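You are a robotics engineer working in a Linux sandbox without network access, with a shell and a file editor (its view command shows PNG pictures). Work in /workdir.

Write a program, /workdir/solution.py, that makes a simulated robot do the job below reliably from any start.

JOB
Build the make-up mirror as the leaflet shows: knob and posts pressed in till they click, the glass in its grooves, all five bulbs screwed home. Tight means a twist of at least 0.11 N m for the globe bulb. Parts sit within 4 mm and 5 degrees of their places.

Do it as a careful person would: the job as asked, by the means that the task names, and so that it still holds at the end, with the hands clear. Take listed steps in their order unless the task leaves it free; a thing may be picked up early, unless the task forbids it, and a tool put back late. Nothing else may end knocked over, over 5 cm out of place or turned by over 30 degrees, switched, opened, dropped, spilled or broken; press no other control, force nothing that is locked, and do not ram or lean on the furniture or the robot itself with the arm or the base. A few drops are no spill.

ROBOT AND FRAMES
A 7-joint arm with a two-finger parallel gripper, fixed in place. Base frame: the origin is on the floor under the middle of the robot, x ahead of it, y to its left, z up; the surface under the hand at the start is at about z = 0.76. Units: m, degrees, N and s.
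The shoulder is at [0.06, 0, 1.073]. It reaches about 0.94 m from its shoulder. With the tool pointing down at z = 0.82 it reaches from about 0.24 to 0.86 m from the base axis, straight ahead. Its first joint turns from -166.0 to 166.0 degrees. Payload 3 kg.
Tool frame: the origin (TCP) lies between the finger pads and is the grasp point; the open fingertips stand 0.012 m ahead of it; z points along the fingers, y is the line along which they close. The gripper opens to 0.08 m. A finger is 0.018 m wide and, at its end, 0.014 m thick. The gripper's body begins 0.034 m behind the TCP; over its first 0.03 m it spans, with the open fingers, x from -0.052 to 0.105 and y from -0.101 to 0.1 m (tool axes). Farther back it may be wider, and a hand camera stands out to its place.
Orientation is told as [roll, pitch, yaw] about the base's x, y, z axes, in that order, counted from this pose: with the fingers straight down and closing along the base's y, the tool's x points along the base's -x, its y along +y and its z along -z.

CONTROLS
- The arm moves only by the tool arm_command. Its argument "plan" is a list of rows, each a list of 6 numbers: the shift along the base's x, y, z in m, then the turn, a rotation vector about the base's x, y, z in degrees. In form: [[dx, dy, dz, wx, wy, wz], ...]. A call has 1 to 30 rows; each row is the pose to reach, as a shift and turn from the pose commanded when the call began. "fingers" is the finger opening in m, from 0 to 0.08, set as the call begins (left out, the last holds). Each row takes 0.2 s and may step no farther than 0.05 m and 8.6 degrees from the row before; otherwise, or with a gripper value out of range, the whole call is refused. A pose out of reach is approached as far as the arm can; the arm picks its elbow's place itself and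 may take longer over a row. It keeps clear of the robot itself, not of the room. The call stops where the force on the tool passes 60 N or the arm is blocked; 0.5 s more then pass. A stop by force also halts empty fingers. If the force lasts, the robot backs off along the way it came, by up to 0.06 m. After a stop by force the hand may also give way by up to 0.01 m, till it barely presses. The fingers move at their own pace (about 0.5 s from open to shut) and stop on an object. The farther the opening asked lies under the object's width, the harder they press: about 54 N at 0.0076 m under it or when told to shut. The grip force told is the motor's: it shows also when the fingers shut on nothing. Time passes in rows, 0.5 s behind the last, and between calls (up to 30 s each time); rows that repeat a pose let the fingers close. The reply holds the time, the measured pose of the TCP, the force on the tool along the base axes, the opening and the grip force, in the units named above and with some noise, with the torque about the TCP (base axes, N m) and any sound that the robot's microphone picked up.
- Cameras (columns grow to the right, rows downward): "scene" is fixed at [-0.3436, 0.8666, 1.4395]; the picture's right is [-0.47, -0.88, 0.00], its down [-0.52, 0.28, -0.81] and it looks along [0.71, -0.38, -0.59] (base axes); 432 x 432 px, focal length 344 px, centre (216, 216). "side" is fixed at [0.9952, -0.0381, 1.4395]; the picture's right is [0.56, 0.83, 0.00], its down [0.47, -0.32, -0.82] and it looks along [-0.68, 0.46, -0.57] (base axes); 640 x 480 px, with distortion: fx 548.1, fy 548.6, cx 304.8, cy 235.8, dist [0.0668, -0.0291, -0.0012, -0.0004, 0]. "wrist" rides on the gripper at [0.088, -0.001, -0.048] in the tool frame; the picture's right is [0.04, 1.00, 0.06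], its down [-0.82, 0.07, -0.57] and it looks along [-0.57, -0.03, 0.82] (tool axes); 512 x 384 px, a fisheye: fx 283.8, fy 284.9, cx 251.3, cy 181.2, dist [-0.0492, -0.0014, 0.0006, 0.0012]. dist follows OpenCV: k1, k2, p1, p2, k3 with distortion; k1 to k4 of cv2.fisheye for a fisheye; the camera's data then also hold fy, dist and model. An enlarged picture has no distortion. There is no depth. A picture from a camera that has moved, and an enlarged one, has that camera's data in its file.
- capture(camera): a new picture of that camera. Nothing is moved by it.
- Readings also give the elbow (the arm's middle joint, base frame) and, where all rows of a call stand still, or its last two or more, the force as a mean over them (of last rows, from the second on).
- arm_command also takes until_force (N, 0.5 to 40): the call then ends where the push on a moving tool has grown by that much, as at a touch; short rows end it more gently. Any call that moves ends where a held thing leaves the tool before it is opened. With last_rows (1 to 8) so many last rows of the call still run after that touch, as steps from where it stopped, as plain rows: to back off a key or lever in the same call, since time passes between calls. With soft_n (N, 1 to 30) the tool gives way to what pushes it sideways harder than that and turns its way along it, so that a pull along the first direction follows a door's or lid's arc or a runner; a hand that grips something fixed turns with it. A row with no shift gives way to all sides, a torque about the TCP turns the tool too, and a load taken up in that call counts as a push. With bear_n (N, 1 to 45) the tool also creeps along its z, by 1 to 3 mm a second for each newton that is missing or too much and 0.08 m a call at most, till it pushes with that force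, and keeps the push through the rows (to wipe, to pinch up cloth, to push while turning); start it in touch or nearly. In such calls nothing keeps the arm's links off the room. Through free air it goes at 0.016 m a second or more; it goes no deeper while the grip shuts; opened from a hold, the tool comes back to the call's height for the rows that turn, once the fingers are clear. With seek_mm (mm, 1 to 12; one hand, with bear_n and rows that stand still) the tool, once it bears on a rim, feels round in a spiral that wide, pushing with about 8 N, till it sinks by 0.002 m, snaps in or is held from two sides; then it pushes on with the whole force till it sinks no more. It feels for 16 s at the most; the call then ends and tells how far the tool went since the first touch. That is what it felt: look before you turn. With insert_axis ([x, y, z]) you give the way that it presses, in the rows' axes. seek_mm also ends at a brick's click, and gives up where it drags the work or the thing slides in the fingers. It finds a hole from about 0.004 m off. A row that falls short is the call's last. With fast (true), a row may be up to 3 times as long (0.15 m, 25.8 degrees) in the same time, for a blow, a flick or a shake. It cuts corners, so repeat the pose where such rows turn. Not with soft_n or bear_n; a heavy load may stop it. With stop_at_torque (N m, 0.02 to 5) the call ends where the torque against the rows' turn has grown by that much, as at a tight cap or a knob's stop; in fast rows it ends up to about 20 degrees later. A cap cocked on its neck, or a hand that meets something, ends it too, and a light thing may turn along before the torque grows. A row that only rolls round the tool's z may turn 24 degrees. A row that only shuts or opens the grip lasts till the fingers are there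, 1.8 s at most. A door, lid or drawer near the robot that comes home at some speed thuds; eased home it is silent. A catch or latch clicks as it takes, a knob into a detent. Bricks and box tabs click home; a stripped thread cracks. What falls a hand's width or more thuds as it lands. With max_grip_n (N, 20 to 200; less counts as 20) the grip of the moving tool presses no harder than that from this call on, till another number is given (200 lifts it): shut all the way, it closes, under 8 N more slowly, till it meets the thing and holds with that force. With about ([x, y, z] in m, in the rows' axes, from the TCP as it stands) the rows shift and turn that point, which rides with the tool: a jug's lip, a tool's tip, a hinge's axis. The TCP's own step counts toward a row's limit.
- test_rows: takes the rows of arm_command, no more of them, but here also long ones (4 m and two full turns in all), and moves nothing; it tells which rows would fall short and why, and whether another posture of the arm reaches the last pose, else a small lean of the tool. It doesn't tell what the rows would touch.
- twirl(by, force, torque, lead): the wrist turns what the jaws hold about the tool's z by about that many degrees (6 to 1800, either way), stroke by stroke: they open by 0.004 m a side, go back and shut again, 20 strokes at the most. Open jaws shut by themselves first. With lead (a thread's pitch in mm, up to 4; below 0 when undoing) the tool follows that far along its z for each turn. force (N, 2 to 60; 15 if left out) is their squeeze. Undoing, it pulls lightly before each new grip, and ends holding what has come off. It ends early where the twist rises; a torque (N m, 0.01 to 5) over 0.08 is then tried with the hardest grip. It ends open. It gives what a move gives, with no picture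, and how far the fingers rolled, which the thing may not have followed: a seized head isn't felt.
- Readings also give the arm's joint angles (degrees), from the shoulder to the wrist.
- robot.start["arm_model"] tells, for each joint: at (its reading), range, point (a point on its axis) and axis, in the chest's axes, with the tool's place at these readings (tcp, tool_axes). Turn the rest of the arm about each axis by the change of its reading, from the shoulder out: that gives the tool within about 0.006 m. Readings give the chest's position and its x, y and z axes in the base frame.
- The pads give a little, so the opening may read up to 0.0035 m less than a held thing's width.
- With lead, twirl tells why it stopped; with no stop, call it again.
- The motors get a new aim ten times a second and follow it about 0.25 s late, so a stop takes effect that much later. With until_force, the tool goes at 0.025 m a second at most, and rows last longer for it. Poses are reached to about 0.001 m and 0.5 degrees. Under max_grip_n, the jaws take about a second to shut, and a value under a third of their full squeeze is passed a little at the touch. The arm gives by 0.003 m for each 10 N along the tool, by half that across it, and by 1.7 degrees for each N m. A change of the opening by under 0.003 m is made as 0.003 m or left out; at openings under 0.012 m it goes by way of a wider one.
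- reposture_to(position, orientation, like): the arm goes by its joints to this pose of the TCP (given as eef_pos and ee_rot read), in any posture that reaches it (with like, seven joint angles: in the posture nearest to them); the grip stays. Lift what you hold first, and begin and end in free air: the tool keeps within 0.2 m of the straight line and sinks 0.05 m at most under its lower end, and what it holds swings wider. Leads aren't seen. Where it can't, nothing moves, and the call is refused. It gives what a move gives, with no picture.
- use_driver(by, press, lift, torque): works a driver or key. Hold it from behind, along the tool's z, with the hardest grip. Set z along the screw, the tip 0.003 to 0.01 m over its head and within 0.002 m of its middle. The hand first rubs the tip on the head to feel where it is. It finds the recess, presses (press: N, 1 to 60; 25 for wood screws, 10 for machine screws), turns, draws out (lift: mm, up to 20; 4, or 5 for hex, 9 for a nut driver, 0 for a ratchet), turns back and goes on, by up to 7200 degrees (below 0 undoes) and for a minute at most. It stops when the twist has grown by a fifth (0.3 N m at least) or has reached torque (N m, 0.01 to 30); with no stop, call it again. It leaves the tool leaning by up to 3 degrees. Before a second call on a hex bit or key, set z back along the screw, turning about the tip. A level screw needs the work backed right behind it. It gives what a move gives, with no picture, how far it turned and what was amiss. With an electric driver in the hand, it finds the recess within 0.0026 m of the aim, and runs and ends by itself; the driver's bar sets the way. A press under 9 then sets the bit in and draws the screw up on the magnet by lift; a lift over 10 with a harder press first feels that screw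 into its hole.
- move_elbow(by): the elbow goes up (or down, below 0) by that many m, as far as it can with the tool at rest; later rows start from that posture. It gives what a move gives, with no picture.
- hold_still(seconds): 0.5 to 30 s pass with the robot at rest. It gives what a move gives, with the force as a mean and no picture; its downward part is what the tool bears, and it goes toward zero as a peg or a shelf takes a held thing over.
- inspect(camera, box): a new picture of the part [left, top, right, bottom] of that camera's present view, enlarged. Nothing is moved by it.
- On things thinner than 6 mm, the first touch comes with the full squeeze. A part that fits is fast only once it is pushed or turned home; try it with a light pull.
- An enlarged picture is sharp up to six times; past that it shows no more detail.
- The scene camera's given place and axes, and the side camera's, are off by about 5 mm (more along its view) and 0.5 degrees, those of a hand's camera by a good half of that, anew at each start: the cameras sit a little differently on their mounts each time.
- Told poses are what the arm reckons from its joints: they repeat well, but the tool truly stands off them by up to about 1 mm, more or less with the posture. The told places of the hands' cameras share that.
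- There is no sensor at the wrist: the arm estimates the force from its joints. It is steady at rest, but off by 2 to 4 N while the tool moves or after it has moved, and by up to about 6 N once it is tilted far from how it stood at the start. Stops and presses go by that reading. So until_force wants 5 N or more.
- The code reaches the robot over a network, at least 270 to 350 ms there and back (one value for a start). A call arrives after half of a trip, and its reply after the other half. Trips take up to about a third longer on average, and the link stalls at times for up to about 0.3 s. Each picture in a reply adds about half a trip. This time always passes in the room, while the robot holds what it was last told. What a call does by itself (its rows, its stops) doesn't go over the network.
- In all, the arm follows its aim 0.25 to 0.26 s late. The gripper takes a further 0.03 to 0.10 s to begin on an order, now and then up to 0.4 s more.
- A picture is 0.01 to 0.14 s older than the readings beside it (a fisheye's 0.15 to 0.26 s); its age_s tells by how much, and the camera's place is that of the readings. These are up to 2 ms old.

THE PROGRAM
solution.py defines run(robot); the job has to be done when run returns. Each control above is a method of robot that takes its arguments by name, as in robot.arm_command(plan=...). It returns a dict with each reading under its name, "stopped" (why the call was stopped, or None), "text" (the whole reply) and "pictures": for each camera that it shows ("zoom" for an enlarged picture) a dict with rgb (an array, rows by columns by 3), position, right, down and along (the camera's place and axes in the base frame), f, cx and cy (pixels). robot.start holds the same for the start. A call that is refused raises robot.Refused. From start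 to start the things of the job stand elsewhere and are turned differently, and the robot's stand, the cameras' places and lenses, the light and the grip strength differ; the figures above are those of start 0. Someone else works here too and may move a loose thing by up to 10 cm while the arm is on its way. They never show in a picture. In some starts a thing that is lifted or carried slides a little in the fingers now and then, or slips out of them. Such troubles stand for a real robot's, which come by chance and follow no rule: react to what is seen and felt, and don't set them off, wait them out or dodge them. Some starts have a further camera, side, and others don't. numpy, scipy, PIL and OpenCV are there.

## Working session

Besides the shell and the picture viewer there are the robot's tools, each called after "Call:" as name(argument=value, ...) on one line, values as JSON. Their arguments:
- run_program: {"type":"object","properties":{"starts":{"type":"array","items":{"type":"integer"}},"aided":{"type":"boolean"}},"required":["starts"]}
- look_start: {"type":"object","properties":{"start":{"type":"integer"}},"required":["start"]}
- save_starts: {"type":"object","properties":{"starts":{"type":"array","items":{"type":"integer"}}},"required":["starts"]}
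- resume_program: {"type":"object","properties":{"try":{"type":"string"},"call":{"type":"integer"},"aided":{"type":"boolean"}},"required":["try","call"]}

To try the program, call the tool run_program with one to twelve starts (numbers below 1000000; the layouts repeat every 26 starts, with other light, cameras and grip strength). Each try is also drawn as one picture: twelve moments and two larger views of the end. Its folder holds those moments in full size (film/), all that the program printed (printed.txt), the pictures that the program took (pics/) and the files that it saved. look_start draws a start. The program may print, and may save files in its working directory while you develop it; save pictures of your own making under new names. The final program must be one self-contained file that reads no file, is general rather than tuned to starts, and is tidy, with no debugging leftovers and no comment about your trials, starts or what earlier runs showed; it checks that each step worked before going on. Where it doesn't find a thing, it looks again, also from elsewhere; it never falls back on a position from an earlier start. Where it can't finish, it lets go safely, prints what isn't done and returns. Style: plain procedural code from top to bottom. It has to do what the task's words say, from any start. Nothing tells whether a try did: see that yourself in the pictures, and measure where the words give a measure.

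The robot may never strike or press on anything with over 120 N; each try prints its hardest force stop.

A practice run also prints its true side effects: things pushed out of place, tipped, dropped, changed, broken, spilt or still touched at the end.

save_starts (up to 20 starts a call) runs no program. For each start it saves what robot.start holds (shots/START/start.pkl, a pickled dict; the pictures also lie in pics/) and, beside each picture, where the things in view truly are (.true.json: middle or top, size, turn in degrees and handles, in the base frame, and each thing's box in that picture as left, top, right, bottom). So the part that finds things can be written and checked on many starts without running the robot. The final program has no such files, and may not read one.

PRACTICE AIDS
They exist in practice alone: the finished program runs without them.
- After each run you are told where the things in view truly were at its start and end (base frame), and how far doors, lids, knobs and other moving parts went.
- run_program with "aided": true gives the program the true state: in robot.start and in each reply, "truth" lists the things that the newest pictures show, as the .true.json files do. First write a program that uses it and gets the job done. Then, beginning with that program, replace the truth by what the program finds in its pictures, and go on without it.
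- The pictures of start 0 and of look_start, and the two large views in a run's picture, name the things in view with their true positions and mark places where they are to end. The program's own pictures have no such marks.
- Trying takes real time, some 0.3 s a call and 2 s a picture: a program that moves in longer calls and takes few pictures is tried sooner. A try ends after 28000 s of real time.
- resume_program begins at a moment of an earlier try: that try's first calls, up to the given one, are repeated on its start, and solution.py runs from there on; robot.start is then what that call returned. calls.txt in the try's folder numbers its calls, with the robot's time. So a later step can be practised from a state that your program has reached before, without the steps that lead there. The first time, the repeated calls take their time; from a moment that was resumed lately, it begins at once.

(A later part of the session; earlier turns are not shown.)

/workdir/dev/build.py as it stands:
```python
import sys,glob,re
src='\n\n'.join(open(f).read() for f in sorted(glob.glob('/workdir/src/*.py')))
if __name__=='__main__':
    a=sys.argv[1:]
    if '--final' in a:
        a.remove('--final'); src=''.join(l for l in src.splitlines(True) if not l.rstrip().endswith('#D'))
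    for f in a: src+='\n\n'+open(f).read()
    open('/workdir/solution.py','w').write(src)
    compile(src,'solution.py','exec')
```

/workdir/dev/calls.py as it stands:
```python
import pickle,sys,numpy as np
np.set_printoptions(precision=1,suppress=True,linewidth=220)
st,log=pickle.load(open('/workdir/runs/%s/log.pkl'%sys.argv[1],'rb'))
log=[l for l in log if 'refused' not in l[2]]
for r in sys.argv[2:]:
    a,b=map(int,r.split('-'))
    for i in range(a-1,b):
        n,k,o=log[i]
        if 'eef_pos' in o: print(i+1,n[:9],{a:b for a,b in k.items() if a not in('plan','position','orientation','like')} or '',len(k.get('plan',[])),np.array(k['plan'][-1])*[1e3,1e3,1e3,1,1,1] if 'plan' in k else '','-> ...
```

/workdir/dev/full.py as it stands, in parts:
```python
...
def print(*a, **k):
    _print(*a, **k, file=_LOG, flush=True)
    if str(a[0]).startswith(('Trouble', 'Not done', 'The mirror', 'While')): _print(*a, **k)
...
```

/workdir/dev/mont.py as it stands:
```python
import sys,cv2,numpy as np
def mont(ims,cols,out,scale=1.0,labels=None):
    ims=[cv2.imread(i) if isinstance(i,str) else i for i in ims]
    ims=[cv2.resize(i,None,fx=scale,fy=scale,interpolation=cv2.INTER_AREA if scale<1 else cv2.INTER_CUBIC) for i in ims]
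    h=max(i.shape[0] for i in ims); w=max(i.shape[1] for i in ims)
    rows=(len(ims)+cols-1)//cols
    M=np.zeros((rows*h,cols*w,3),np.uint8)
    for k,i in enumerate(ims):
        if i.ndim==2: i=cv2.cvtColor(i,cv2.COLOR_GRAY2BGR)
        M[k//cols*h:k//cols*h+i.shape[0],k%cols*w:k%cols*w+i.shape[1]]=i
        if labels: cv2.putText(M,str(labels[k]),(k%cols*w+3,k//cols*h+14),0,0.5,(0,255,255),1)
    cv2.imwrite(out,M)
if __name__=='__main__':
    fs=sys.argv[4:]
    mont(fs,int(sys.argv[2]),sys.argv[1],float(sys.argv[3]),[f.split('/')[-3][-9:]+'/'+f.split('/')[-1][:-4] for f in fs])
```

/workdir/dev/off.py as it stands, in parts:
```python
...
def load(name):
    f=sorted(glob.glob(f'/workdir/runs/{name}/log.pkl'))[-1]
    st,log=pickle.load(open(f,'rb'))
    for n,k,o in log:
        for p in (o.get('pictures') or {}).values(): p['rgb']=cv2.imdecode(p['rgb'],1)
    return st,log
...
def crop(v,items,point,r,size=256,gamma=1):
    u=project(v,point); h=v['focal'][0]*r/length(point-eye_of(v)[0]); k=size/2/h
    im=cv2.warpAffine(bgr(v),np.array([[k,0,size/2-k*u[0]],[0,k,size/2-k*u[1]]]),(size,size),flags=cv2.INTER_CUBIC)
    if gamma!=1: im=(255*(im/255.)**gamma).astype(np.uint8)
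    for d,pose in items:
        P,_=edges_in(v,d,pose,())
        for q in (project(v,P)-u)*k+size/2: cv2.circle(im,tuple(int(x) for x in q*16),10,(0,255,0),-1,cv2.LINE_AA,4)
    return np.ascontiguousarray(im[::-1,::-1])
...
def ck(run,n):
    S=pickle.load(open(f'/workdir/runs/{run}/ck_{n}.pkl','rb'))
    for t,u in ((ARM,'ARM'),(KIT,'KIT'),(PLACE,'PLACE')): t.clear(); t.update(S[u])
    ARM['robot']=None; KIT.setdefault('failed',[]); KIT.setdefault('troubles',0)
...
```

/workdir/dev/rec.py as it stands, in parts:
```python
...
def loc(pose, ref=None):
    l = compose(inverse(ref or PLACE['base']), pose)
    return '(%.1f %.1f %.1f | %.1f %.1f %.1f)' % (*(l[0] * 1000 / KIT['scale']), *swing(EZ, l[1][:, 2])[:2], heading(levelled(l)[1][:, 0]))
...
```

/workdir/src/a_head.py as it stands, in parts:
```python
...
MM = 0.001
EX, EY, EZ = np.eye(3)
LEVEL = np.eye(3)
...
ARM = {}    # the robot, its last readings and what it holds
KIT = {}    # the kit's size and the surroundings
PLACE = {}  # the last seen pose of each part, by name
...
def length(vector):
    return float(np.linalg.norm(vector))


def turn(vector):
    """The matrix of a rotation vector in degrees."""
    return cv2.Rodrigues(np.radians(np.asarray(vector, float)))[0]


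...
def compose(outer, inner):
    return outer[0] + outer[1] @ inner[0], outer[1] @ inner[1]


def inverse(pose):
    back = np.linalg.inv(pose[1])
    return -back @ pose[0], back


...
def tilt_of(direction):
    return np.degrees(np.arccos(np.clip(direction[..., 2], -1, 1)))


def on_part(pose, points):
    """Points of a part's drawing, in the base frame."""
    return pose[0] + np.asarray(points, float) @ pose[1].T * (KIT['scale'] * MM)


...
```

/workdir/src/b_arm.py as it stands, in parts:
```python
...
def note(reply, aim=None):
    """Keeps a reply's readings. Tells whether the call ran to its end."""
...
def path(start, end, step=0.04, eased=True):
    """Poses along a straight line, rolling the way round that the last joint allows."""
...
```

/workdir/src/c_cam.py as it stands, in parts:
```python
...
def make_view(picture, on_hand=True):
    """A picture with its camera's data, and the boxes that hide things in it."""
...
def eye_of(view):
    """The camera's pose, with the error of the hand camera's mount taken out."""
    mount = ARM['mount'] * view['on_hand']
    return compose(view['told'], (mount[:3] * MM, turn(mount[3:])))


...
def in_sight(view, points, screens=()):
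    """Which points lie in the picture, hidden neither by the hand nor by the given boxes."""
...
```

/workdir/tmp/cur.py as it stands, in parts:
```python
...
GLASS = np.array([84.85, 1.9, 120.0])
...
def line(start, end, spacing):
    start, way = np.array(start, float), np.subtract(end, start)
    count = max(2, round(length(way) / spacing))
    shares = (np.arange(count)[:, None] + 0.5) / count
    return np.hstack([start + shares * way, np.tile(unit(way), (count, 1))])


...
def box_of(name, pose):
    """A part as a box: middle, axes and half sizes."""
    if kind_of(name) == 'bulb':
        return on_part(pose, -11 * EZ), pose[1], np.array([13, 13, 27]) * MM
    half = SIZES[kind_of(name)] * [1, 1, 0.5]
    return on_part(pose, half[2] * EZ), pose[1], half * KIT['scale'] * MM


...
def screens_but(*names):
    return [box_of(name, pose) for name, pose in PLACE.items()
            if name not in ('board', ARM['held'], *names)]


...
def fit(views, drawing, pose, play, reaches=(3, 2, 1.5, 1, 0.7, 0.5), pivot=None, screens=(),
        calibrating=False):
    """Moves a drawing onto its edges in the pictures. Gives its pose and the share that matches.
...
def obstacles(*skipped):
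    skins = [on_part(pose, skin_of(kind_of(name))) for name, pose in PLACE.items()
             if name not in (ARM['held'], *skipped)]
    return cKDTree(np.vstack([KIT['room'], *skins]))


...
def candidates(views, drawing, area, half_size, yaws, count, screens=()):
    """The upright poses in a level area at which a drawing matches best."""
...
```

```bash
cd /workdir && awk 'NR>=170 && NR<=188' runs/052_start73135/calls.txt | tr '\n' ';'; echo; python dev/calls.py 047_start799517 268-290 | cut -c1-220 | head -30; grep -n "TROUBLE\|glass" runs/047_start799517/dev.txt | head -20; ls runs/047_start799517/*.pkl runs/050_start796838/*.pkl | tr '\n' ' '; cat dev/off.py
```

```text
170 388.5 s reposture_to;171 389.6 s arm_command;172 389.9 s inspect;173 390.5 s inspect;174 391.0 s inspect;175 393.5 s arm_command;176 398.4 s arm_command;177 403.3 s arm_command;178 404.6 s arm_command;179 406.1 s reposture_to;180 407.8 s reposture_to;181 408.1 s inspect;182 410.8 s arm_command;183 413.2 s arm_command;184 414.4 s arm_command;185 419.0 s arm_command;186 420.1 s arm_command;187 421.9 s hold_still;188 423.2 s arm_command;
268 arm_comma  7 [-126.3  117.8   -0.1   -0.    -0.1    0.1] -> [  -1.4  624.  1084.9] [0.2, -9.9, 46.8] F [0.2, -0.8, 0.5] J [ 87  10  11 106 -11  59  56]   
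269 reposture  0  -> [  -0.9  623.9 1085.1] [0.3, -9.9, 46.7] F [-0.4, -0.7, 0.3] J [ 93  10   5 106 -10  58  56]   
271 arm_comma  2 [-14.5  13.6  45.   -0.1  -0.1   0.1] -> [ -15.2  637.2 1129.6] [-0.2, -10.1, 46.8] F [-0.4, -1.1, -0.1] J [98 11  1 97 -9 66 55]   
273 arm_comma  3 [-22.   20.6 -44.9   0.    0.1   0. ] -> [ -37.9  658.2 1085.6] [-0.2, -10.1, 46.8] F [-0.4, -2.0, 1.0] J [ 99  17   2  96 -10  62  58]   
275 arm_comma  20 [121.   92.4  -0.1 -14.2 -18.  111.3] -> [  83.   750.4 1084.2] [-11.9, 5.1, 160.1] F [-1.5, -1.3, 1.3] J [ 81  33  12  73 -17  66 -64]   
276 arm_comma  14 [ 70.9  54.    0.2  -9.8 -12.9  64.4] -> [ 154.2  804.1 1085.2] [-0.1, 15.1, -133.2] F [-0.5, -0.6, 0.0] J [  76   50   20   47  -26   75 -135]   
277 reposture  0  -> [ 153.9  804.  1085.4] [-0.2, 15.1, -133.3] F [0.8, -1.3, -0.1] J [  80   49   12   47  -20   74 -136]   
278 reposture  0  -> [ 153.7  804.  1085.3] [-0.1, 15.1, -133.3] F [0.1, -0.5, 0.6] J [  84   48    2   48  -11   73 -139]   
280 arm_comma  7 [ 125.8 -117.4   -0.1   -0.1   -0.     0.1] -> [ 280.3  686.4 1084.9] [-0.2, 15.1, -133.3] F [-1.0, -0.3, 0.6] J [  74   23    0   89   -8   55 -149]   
282 arm_comma  7 [ 125.5 -117.5    0.    -0.1   -0.     0. ] -> [ 405.3  569.4 1085.1] [-0.2, 15.1, -133.3] F [-1.0, -0.5, 0.8] J [  61   12   -2  105   -4   48 -165]   
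284 arm_comma  7 [ 125.8 -117.7   -0.    -0.1   -0.     0. ] -> [ 531.2  451.  1084.5] [0.0, 14.9, -133.0] F [-0.1, -1.5, 0.0] J [  54   10  -10  108    4   47 -186]   
285 reposture  0  -> [ 531.   451.5 1084.8] [0.1, 14.9, -133.0] F [0.3, -0.5, -1.0] J [  43   10    1  108    1   47 -184]   
287 arm_comma  7 [ 125.7 -117.4    0.2    0.1   -0.   -25. ] -> [ 656.7  334.  1085.1] [-0.3, 15.0, -158.2] F [-0.8, -0.9, -0.7] J [  35   16   -6  100    0   49 -172]   
289 hold_stil {'seconds': 1} 0  -> [ 656.6  334.  1085.3] [-0.2, 15.0, -158.2] F [-0.9, -1.2, -0.6] J [  35   16   -6  100    0   49 -172]   
290 arm_comma {'fingers': 0.0159, 'max_grip_n': 200} 1 [0. 0. 0. 0. 0. 0.] -> [ 656.6  334.  1085.3] [-0.2, 15.0, -158.2] F [-0.9, -1.1, -0.5] J [  35   16   -6  100    0   49 -172]   
55:   grasp glass 2.0 (-276.0 -95.5 108.8 | -0.0 -0.0 147.3)
56:   locate glass (-284.0 -90.4 -0.9 | -0.0 -0.0 147.1) change (0.6 0.0 -0.7 | 0.0 0.0 -0.1) 0.87 
57:   grasp glass 2.0 (-276.5 -95.3 108.1 | -0.0 -0.0 147.1)
58:   locate glass (-283.8 -90.2 -0.7 | -0.0 -0.0 147.2) change (-0.1 -0.2 0.2 | 0.0 0.0 0.1) 0.87 
60:== glass held: call 237, t 577, real 2023
62:== TROUBLE: call 239, t 581, real 2030
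64:g0.25 r0.64 /0.51 b0.80 b0.77 b0.76 b0.69 b0.66 /0.34 Trouble: not to be seen: glass
65:== TROUBLE: call 288, t 654, real 2267
68:Trouble: no glass is to be seen
69:== TROUBLE: call 335, t 754, real 2564
72:Trouble: no glass is to be seen
73:== TROUBLE: call 381, t 854, real 2877
76:Trouble: no glass is to be seen
77:== TROUBLE: call 429, t 956, real 3177
80:Trouble: no glass is to be seen
81:== TROUBLE: call 478, t 1058, real 3376
84:Trouble: no glass is to be seen
85:== TROUBLE: call 524, t 1158, real 3534
88:Trouble: no glass is to be seen
89:== TROUBLE: call 573, t 1262, real 3700
runs/047_start799517/ck_115.pkl runs/047_start799517/ck_144.pkl runs/047_start799517/ck_156.pkl runs/047_start799517/ck_181.pkl runs/047_start799517/ck_200.pkl runs/047_start799517/ck_223.pkl runs/047_start799517/ck_237.pkl runs/047_start799517/ck_239.pkl runs/047_start799517/ck_288.pkl runs/047_start799517/ck_335.pkl runs/047_start799517/ck_381.pkl runs/047_start799517/ck_429.pkl runs/047_start799517/ck_478.pkl runs/047_start799517/ck_524.pkl runs/047_start799517/ck_573.pkl runs/047_start799517/ck_578.pkl runs/047_start799517/ck_60.pkl runs/047_start799517/ck_74.pkl runs/047_start799517/log.pkl runs/050_start796838/ck_119.pkl runs/050_start796838/ck_132.pkl runs/050_start796838/ck_156.pkl runs/050_start796838/ck_182.pkl runs/050_start796838/ck_197.pkl runs/050_start796838/ck_221.pkl runs/050_start796838/ck_237.pkl runs/050_start796838/ck_261.pkl runs/050_start796838/ck_269.pkl runs/050_start796838/ck_290.pkl runs/050_start796838/ck_299.pkl runs/050_start796838/ck_348.pkl runs/050_start796838/ck_399.pkl runs/050_start796838/ck_450.pkl runs/050_start796838/ck_501.pkl runs/050_start796838/ck_550.pkl runs/050_start796838/ck_557.pkl runs/050_start796838/ck_69.pkl runs/050_start796838/ck_82.pkl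 runs/050_start796838/log.pkl # offline helpers: exec this
import sys,pickle,glob,time,types
sys.path.insert(0,'/workdir/dev')
import build
open('/workdir/tmp/cur.py','w').write(build.src)
exec(compile(build.src,'/workdir/tmp/cur.py','exec'))
from mont import mont
from lst import things
np.set_printoptions(precision=2,suppress=True,linewidth=200)
def fake(start): wake(types.SimpleNamespace(start=start))
def shot(s):
    st=pickle.load(open(f'/workdir/shots/{s}/start.pkl','rb')); fake(st); return st
def load(name):
    f=sorted(glob.glob(f'/workdir/runs/{name}/log.pkl'))[-1]
    st,log=pickle.load(open(f,'rb'))
    for n,k,o in log:
        for p in (o.get('pictures') or {}).values(): p['rgb']=cv2.imdecode(p['rgb'],1)
    return st,log
def views_of(name):
    """all views of a run, and the union of truths (first seen)"""
    st,log=load(name); fake(st); V=[]; T=list(st.get('truth',[]))
    for i,(n,k,o) in enumerate(log):
        if 'eef_pos' in o: note(o)
        for c,p in (o.get('pictures') or {}).items():
            v=make_view(p,k.get('camera')=='wrist'); v.update(call=i+1,tool=ARM['pose'],width=ARM['width'],truth=o.get('truth')); V.append(v)
        for t in o.get('truth') or []:
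            if not any(t['name']==u['name'] and length(np.subtract(t.get('centre',0),u.get('centre',0)))<0.01 for u in T): T.append(t)
    return V,T
bgr=lambda v:np.ascontiguousarray(v['rgb'][...,::-1])
def draw(v,items,scale=1,im=None,screens=()):
    if im is None: im=cv2.resize(bgr(v),None,fx=scale,fy=scale,interpolation=cv2.INTER_CUBIC)
    for d,pose in items:
        P,_=edges_in(v,d,pose,screens)
        for u in project(v,P): cv2.circle(im,tuple(int(x) for x in ((u+.5)*scale-.5)*16),10,(0,255,0),-1,cv2.LINE_AA,4)
    return im
def crop(v,items,point,r,size=256,gamma=1):
    u=project(v,point); h=v['focal'][0]*r/length(point-eye_of(v)[0]); k=size/2/h
    im=cv2.warpAffine(bgr(v),np.array([[k,0,size/2-k*u[0]],[0,k,size/2-k*u[1]]]),(size,size),flags=cv2.INTER_CUBIC)
    if gamma!=1: im=(255*(im/255.)**gamma).astype(np.uint8)
    for d,pose in items:
        P,_=edges_in(v,d,pose,())
        for q in (project(v,P)-u)*k+size/2: cv2.circle(im,tuple(int(x) for x in q*16),10,(0,255,0),-1,cv2.LINE_AA,4)
    return np.ascontiguousarray(im[::-1,::-1])
def tr(T,n): return [t for t in T if t['name'].endswith(n)]
def tpose(t): return np.array([*t['centre'][:2],t['foot_top_z'][0]]),turn(t['yaw']*EZ)
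SETS=['011_start%d'%s for s in (0,1,2,3,4)]+['010_start5']+['011_start%d'%s for s in (7,10,11,13,17,18)]
def setup(n):
    V,T=views_of(n)
    KIT['scale'],ARM['mount'],B=pickle.load(open('/workdir/tmp/cal.pkl','rb'))[n]
    B=(B[0],turn(heading(B[1][:,0])*EZ))
    return V,T,B,V[0:12:3]+V[12:17]
exec(open('/workdir/dev/rec.py').read())
def state(run,n):
    st=pickle.load(open(f'/workdir/runs/{run}/ck_{n}.pkl','rb')); ARM['mount']=st['ARM']['mount']; KIT.update(st['KIT']); PLACE.update(st['PLACE'])
def dimfit(items,p,sig,reaches=(1,.7,.5,.4,.3,.3)):
    """items(p) -> list of (view, drawing, pose); drawings must keep their point count for small changes"""
    p=np.array(p,float); p0=p.copy(); sig=np.array(sig,float)
    def pts(p,eyes=None):
        o=[];E=[]
        for k,(v,d,pose) in enumerate(items(p)):
            eye=eyes[k] if eyes else (eye_of(v)[0]-pose[0])@pose[1]/(KIT['scale']*MM); e=d(eye); E.append(eye)
            o.append((v,on_part(pose,e[:,:3]),e[:,3:]@pose[1].T))
        return o,E
    for r in reaches:
        A,E=pts(p); D=[pts(p+np.eye(len(p))[i]*sig[i]*1e-5,E)[0] for i in range(len(p))]; R=[]
        for k,(v,P,Wy) in enumerate(A):
            s=in_sight(v,P); sd,off,gr,cl=search_edges(v,P[s],Wy[s],r)
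            R.append(np.c_[np.array([((d[k][1]-P)[s]*sd).sum(1)*1e8 for d in D]).T,off,cl/(.1+gr**2)])
        R=np.vstack(R); J,off,cl=R[:,:-2],R[:,-2],R[:,-1]; d=np.zeros(len(p))
        for _ in range(6):
            e=J@d-off; w=cl/(1+(e/(.3*r))**2); d=np.linalg.solve(J.T*w@J+np.eye(len(p)),J.T*w@off-(p-p0)/sig)
        p=p+d*sig
    return p,np.sqrt((w*e*e).sum()/w.sum())
def views2(name,start=None):
    st,log=load(name); fake(st if 'arm_model' in st and 'wrist' in st.get('pictures',{}) else pickle.load(open('/workdir/shots/%d/start.pkl'%(int(name.split('start')[1])%26),'rb'))); V=[]
    for i,(n,k,o) in enumerate(log):
        if 'eef_pos' in o: note(o)
        for c,p in (o.get('pictures') or {}).items():
            v=make_view(p,k.get('camera')=='wrist'); v.update(call=i+1,tool=ARM['pose'],width=ARM['width'],truth=o.get('truth')); V.append(v)
    return V
def st(n):
    a,k,p=pickle.load(open('/workdir/tmp/st_%s.pkl'%n,'rb'))
    for t,u in ((ARM,a),(KIT,k),(PLACE,p)): t.clear(); t.update(u)
    ARM['robot']=None; KIT.setdefault('failed',[]); KIT.setdefault('troubles',0)
STS=(0,1,2,3,4,5,7,10,11,13,17,18)
tl=lambda g: 'none' if g is None else loc((g[0],g[1]@TOOL_DOWN)).split('|')[1]
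import re
def held_views(run,kind):
    """(name, checkpoint state, in-hand views, pose by the pick's grip) for each pick of a kind in a run"""
    V=views2(run)
    for name,ck in re.findall(r'== (%s[ \d]*) held: call (\d+)'%kind,open(f'/workdir/runs/{run}/printed.txt').read()):
        S=pickle.load(open(f'/workdir/runs/{run}/ck_{ck}.pkl','rb')); state(run,ck); grip=S['ARM']['grip']
        skip={'glass':4,'rail':4,'bulb':3}.get(kind,2)
        vs=[v for v in V if v['call']>int(ck)][skip:skip+len(SPOTS[kind])]
        if vs and not vs[0]['model']: yield name,S,vs,compose(vs[0]['tool'],grip)
def hand_views(run,kind):
    """in-hand picture sets of a run: (name, views, true pose-ish dict); found as runs of len(SPOTS) zooms while a thing of the kind is gripped"""
    st,log=load(run); V={v['call']:v for v in views2(run)}; cks=sorted(int(f.split('_')[-1][:-4]) for f in glob.glob(f'/workdir/runs/{run}/ck_*.pkl')); state(run,cks[0]); n=len(SPOTS[kind])
    for c in V:
        if all(c+j in V for j in range(n)) and c-1 not in V and V[c]['width']<.006 and c+n not in V: yield [V[c+j] for j in range(n)]
def ck(run,n):
    S=pickle.load(open(f'/workdir/runs/{run}/ck_{n}.pkl','rb'))
    for t,u in ((ARM,'ARM'),(KIT,'KIT'),(PLACE,'PLACE')): t.clear(); t.update(S[u])
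    ARM['robot']=None; KIT.setdefault('failed',[]); KIT.setdefault('troubles',0)
def why(pose,laden=None):
    """which obstacle limits a pose"""
    laden=bool(ARM['held']) if laden is None else laden
    out={}
    for name,pts in [('room',KIT['room'])]+[(n,on_part(p,skin_of(kind_of(n)))) for n,p in PLACE.items() if n!=ARM['held']]:
        out[name]=round(float(leeway([pose],ARM['width'],cKDTree(pts),laden)[0]),1)
    k=min(out,key=out.get)
    return k,out[k],'slack %.0f'%postures([pose])[1][0]
```

```bash
cd /workdir
cat > tmp/fall.py <<'E'
exec(open('/workdir/dev/off.py').read())
import os
seen={}
for d in sorted(glob.glob('/workdir/runs/0[345]*_start*'),reverse=True):
    n=int(d.split('start')[1])%26
    if n in seen or not os.path.exists(d+'/dev.txt'): continue
    t=open(d+'/dev.txt').read()
    m=re.findall(r'== post \d fast: call (\d+)',t); h=re.findall(r'== glass held: call (\d+)',t); s=re.findall(r'== survey: call (\d+)',t)
    if len(m)<2 or not h: continue
    seen[n]=(os.path.basename(d),int(s[0]),int(m[1]),int(h[0]))
pickle.dump(seen,open('/workdir/tmp/glassck.pkl','wb'))
for n in sorted(seen):
    run,s,c,h=seen[n]; ck(run,c); g=PLACE['glass']; out=[]
    P=obstacles('glass').data; L=(P-g[0])@g[1]/MM
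    for side in (1,-1):
        y=L[:,1]*side; k=(np.abs(L[:,0])<85)&(y>3)&(np.hypot(y,L[:,2])<120)&(L[:,2]>2)
        a=np.degrees(np.arctan2(L[k,2],y[k])).max() if k.any() else 0
        c_=compose(inverse(PLACE['board']),(on_part(g,[0,60*side,0]),LEVEL))[0]*1000
        out.append('%3.0f deg h%3.0f at (%4.0f %4.0f)'%(a,120*np.sin(np.radians(a)),*c_[:2]))
    print(n,run,c,h,loc(g,PLACE['board']),'clipped' if KIT['clipped'] else '',out,'r %.2f'%length(g[0][:2]))
E
python tmp/fall.py
```

```text
0 047_start435500 204 227 (-266.6 -30.1 -0.0 | -0.0 0.0 97.5)  [' 22 deg h 44 at (-326  -38)', ' 30 deg h 60 at (-207  -22)'] r 0.67
1 044_start130001 234 247 (-271.7 -53.0 -1.1 | -0.0 0.0 145.4)  [' 74 deg h115 at (-307 -103)', ' 39 deg h 76 at (-239   -4)'] r 0.75
2 047_start611158 177 192 (-293.3 -54.6 -1.0 | -0.0 0.0 46.8)  [' 43 deg h 81 at (-351  -14)', ' 38 deg h 74 at (-259  -99)'] r 0.71
3 044_start520003 203 217 (-262.4 -34.5 -0.1 | -0.0 0.0 114.2)  [' 23 deg h 47 at (-315  -59)', ' 39 deg h 76 at (-206  -10)'] r 0.72
4 047_start903400 240 257 (-365.0 -37.8 -0.7 | 0.1 0.2 0.6) clipped [' 78 deg h117 at (-373   23)', ' 76 deg h116 at (-371 -100)'] r 0.76
5 044_start52005 361 376 (-274.9 -31.1 -0.9 | -0.0 -0.0 -0.4) clipped [' 77 deg h117 at (-276   29)', ' 78 deg h118 at (-276  -91)'] r 0.77
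6 047_start49666 168 185 (-264.6 -44.4 -0.7 | -0.0 0.0 41.3)  [' 34 deg h 66 at (-310    1)', ' 63 deg h107 at (-229  -91)'] r 0.67
7 047_start793657 233 246 (-284.0 -38.1 -0.8 | -0.0 0.0 142.0)  [' 58 deg h102 at (-335  -89)', ' 41 deg h 79 at (-258   10)'] r 0.74
8 044_start780008 178 200 (-247.4 -27.5 -0.7 | 0.0 0.0 74.9)  [' 19 deg h 38 at (-298  -12)', ' 48 deg h 89 at (-185  -42)'] r 0.68
9 047_start424615 204 218 (-261.7 -51.3 -1.0 | 0.0 0.0 38.9)  [' 30 deg h 61 at (-294   -4)', ' 78 deg h117 at (-220  -96)'] r 0.73
10 047_start88618 295 308 (-275.8 -37.6 -0.8 | -0.0 -0.0 0.1) clipped [' 78 deg h117 at (-270   22)', ' 76 deg h117 at (-270  -96)'] r 0.63
11 044_start260011 230 243 (-154.6 -38.6 -0.6 | -0.0 0.0 -179.7) clipped [' 79 deg h118 at (-158 -101)', ' 74 deg h116 at (-159   22)'] r 0.60
12 047_start267526 191 204 (-263.3 -13.9 -0.4 | -0.0 0.0 80.0)  [' 23 deg h 47 at (-322   -3)', ' 30 deg h 60 at (-204  -24)'] r 0.77
13 044_start78013 288 349 (-274.3 -38.8 -0.6 | -0.0 0.2 -179.6) clipped [' 80 deg h118 at (-271  -98)', ' 82 deg h119 at (-272   21)'] r 0.76
14 047_start193168 207 221 (-258.2 -38.6 -0.6 | -0.0 0.0 149.5)  [' 46 deg h 86 at (-291  -91)', ' 74 deg h115 at (-229   13)'] r 0.73
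15 047_start633765 197 213 (-260.2 -49.1 -0.8 | 0.0 0.0 70.7)  [' 21 deg h 43 at (-310  -29)', ' 42 deg h 81 at (-199  -67)'] r 0.60
16 050_start796838 221 237 (-274.8 -38.4 -0.6 | 0.0 -0.0 0.1)  [' 76 deg h116 at (-281   22)', ' 78 deg h117 at (-281 -101)'] r 0.73
17 047_start799517 223 237 (-283.9 -40.5 -0.2 | -0.0 0.0 147.1)  [' 68 deg h111 at (-320  -92)', ' 44 deg h 83 at (-254   10)'] r 0.78
18 047_start420412 236 250 (-158.0 -37.2 -0.6 | -1.0 -2.1 2.3) clipped [' 83 deg h119 at (-168   24)', ' 81 deg h119 at (-163 -102)'] r 0.66
19 043_start71 175 191 (-267.4 -32.5 -0.2 | -0.0 0.0 146.2)  [' 41 deg h 79 at (-308  -84)', ' 69 deg h112 at (-239   18)'] r 0.76
20 044_start1060 167 181 (-274.3 -47.9 -0.8 | -0.0 0.0 148.7)  [' 74 deg h115 at (-300  -98)', ' 45 deg h 84 at (-239    3)'] r 0.66
21 050_start979831 195 209 (-248.3 -42.9 -0.8 | -0.0 0.0 87.7)  [' 17 deg h 35 at (-302  -40)', ' 46 deg h 86 at (-184  -44)'] r 0.76
22 050_start819438 343 362 (-293.0 -50.1 -0.8 | 0.0 0.0 88.3)  [' 37 deg h 72 at (-360  -49)', ' 19 deg h 39 at (-238  -53)'] r 0.84
23 044_start2623 191 212 (-276.2 -61.6 -0.6 | -0.0 0.0 42.0)  [' 30 deg h 59 at (-320  -17)', ' 73 deg h114 at (-238 -107)'] r 0.72
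24 044_start5224 191 206 (-265.4 -42.4 -1.1 | 0.0 0.0 77.1)  [' 23 deg h 47 at (-330  -30)', ' 33 deg h 66 at (-211  -57)'] r 0.69
25 042_start51 172 187 (-294.2 -46.1 -1.0 | 0.0 0.0 25.4)  [' 69 deg h112 at (-325    8)', ' 65 deg h109 at (-272 -102)'] r 0.77
```

```bash
cd /workdir && cat > tmp/fg.py <<'E'
exec(open('/workdir/dev/off.py').read())
def survey_views(run,c0,c1,call0=0):
    st,log=load(run); ck(run,c1); ARM['held']=None; V=[]
    for i,(n,k,o) in enumerate([l for l in log if 'refused' not in l[2]]):
        if 'eef_pos' in o: note(o)
        if c0<i+1+call0<=c1 and n=='capture' and k['camera']=='wrist':
            v=make_view(o['pictures']['wrist']); v['truth']=o.get('truth'); V.append(v)
    ck(run,c1); V=V[-17:]
    return V[0:12:3]+V[12:]
E
cat > tmp/fg1.py <<'E'
exec(open('/workdir/tmp/fg.py').read())
ims=[]
for run,c0,c1 in (('047_start799517',239,288),('050_start796838',348,399)):
    views=survey_views(run,c0,c1); screens=screens_but(); finds=[]; t=time.time()
    for axes,height in [(turn(90*EX),h) for h in (2,15,24)]+[(turn(np.degrees(np.arccos(h/60))*EX),h+2) for h in range(8,57,4)]:
        lying=-GLASS[2]/2*axes[:,2],axes
        drawing=functools.partial(moved_edges,glass_edges,lying)
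        area=on_part(PLACE['board'],[50,30,height]),PLACE['board'][1]
        for pose in candidates(views,drawing,area,(0.6,0.33),range(0,360,2),6,screens):
            pose,match=fit(views,drawing,pose,[5,4,8,6,6,3],(5,4,3,2,1.5),pivot=pose,screens=screens)
            finds.append(((on_part(pose,lying[0]),pose[1]@lying[1]),match,height))
    finds.sort(key=lambda f:-f[1]); print(run,time.time()-t)
    for p,m,h in finds[:10]: print('  ',h,loc(box_of('glass',p)[:2],PLACE['board']),'tilt %.0f'%tilt_of(p[1][:,2]),'%.2f'%m)
    p=finds[0][0]; c=box_of('glass',p)[0]
    vs=sorted([v for v in views if in_sight(v,c)],key=lambda v:length(eye_of(v)[0]-c))[:3]
    ims.append(np.hstack([crop(v,[(glass_edges,p)],c,.15,330,.6) for v in vs]))
cv2.imwrite('/workdir/tmp/a.png',np.vstack(ims))
E
python tmp/fg1.py
```

```text
047_start799517 162.3256950378418
   24 (-217.7 -34.2 24.2 | -84.4 29.6 160.5) tilt 89 0.64
   14 (-32.5 41.7 6.5 | -71.7 -0.5 177.9) tilt 72 0.51
   2 (328.3 66.3 -0.8 | 0.7 90.7 87.2) tilt 91 0.50
   30 (226.9 -118.5 28.1 | 61.6 -0.2 0.1) tilt 62 0.50
   30 (286.6 -118.5 28.6 | 62.0 -0.1 -0.1) tilt 62 0.48
   54 (260.2 -97.0 52.2 | 30.5 -0.1 -0.2) tilt 30 0.48
   26 (250.5 -40.3 25.2 | 65.9 -0.1 0.0) tilt 66 0.48
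   54 (252.7 -96.9 52.2 | 30.5 -0.2 -0.2) tilt 30 0.48
   54 (289.3 -96.9 52.2 | 30.7 -0.1 -0.1) tilt 31 0.48
   22 (-14.7 43.1 21.3 | -71.9 0.1 -179.9) tilt 72 0.48
050_start796838 166.35247230529785
   18 (227.7 -25.6 15.2 | -76.3 0.9 179.3) tilt 76 0.61
   14 (-19.3 53.4 5.9 | 69.1 -0.8 -0.6) tilt 69 0.53
   14 (-34.4 53.8 6.4 | 69.6 -0.8 -0.6) tilt 70 0.53
   14 (31.2 53.8 8.6 | 73.5 -0.9 -2.2) tilt 73 0.48
   2 (302.9 91.0 -0.8 | -90.4 -0.1 -178.4) tilt 90 0.48
   2 (327.9 65.9 0.4 | 0.6 91.5 87.5) tilt 91 0.46
   22 (-18.9 42.9 22.1 | -71.5 0.7 179.4) tilt 72 0.45
   22 (-0.3 42.4 22.8 | -72.0 0.7 179.3) tilt 72 0.44
   26 (-3.9 40.4 31.9 | -80.3 0.8 179.4) tilt 80 0.43
   2 (-328.3 66.0 -2.4 | 0.5 -89.8 -88.6) tilt 90 0.43
```

View /workdir/tmp/a.png

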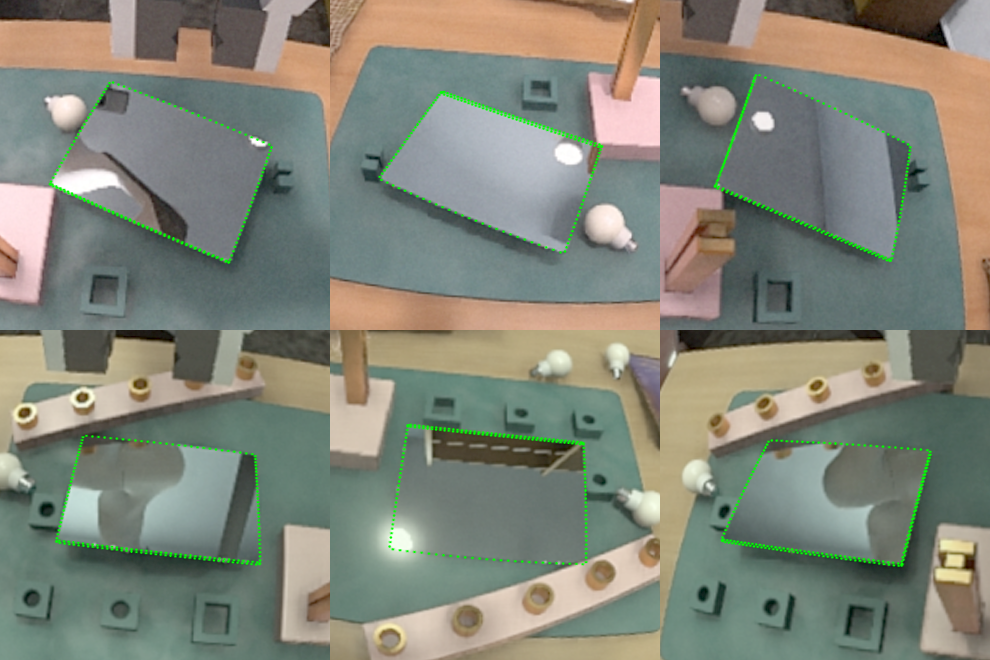

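```bash
cd /workdir && cat > tmp/fg1.py <<'E'
exec(open('/workdir/tmp/fg.py').read())
def glass_face_edges(eye):
    corners=np.array([[-1,1,0],[1,1,0],[1,1,1],[-1,1,1]])*GLASS*[1,np.sign(eye[1]),1]
    return np.vstack([line(a,b,4) for a,b in zip(corners,np.roll(corners,1,0))])
run,c0,c1=[('047_start799517',239,288),('050_start796838',348,399)][int(sys.argv[1])]
views=survey_views(run,c0,c1); screens=screens_but(); finds=[]; t=time.time()
for axes,height in [(turn(90*EX),h) for h in (2,15,24)]+[(turn(np.degrees(np.arccos(h/60))*EX),h+2) for h in range(8,57,6)]:
    lying=-GLASS[2]/2*axes[:,2],axes
    drawing=functools.partial(moved_edges,glass_face_edges,lying)
    area=on_part(PLACE['board'],[50,30,height]),PLACE['board'][1]
    for k,pose in enumerate(candidates(views,drawing,area,(0.6,0.33),range(0,360,2),12,screens)):
        pose,match=fit(views,drawing,pose,[5,4,8,6,6,3],(8,6,5,4,3,2,1.5),pivot=pose,screens=screens)
        finds.append(((on_part(pose,lying[0]),pose[1]@lying[1]),match,(height,k)))
finds.sort(key=lambda f:-f[1]); print(run,time.time()-t)
for p,m,h in finds[:9]: print('  ',h,loc(box_of('glass',p)[:2],PLACE['board']),'tilt %.0f'%tilt_of(p[1][:,2]),'%.2f'%m)
E
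(python tmp/fg1.py 0 > tmp/o0 2>&1 &  python tmp/fg1.py 1 > tmp/o1 2>&1; wait); cat tmp/o0 tmp/o1
```

```text
047_start799517 142.0856704711914
   (15, 1) (-217.6 -34.2 23.6 | -84.8 29.7 160.8) tilt 90 0.77
   (24, 0) (-217.6 -34.2 23.6 | -84.8 29.7 160.8) tilt 90 0.77
   (15, 0) (-217.6 -34.2 23.6 | -84.8 29.7 160.8) tilt 90 0.77
   (28, 3) (7.4 47.3 33.1 | -66.4 0.1 -179.9) tilt 66 0.60
   (24, 1) (37.6 56.8 24.4 | -90.1 -0.0 -179.9) tilt 90 0.57
   (34, 1) (-1.3 49.7 31.9 | -61.9 0.1 179.9) tilt 62 0.56
   (22, 0) (16.1 43.5 19.6 | -71.8 0.1 -179.9) tilt 72 0.56
   (52, 8) (-56.1 -39.5 53.7 | 38.0 0.0 -0.0) tilt 38 0.55
   (22, 1) (-35.8 44.2 18.3 | -70.3 0.2 -179.9) tilt 70 0.55
050_start796838 137.9028079509735
   (10, 9) (227.8 -25.5 14.4 | -77.2 1.0 179.1) tilt 77 0.70
   (16, 0) (227.8 -25.5 14.5 | -77.2 1.0 179.1) tilt 77 0.70
   (22, 0) (-18.4 43.9 19.1 | -70.0 0.9 179.3) tilt 70 0.59
   (28, 1) (-13.3 49.5 31.2 | -62.0 0.7 179.4) tilt 62 0.57
   (46, 6) (305.1 -176.7 45.6 | -42.6 7.5 177.2) tilt 43 0.56
   (22, 1) (34.7 43.4 19.2 | -70.0 0.3 179.2) tilt 70 0.55
   (46, 5) (291.3 -177.2 45.1 | -42.6 8.4 176.9) tilt 43 0.55
   (28, 11) (22.0 272.6 35.2 | 59.9 -0.2 1.3) tilt 60 0.53
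   (28, 3) (17.7 50.0 30.6 | -60.7 0.7 179.5) tilt 61 0.53
```

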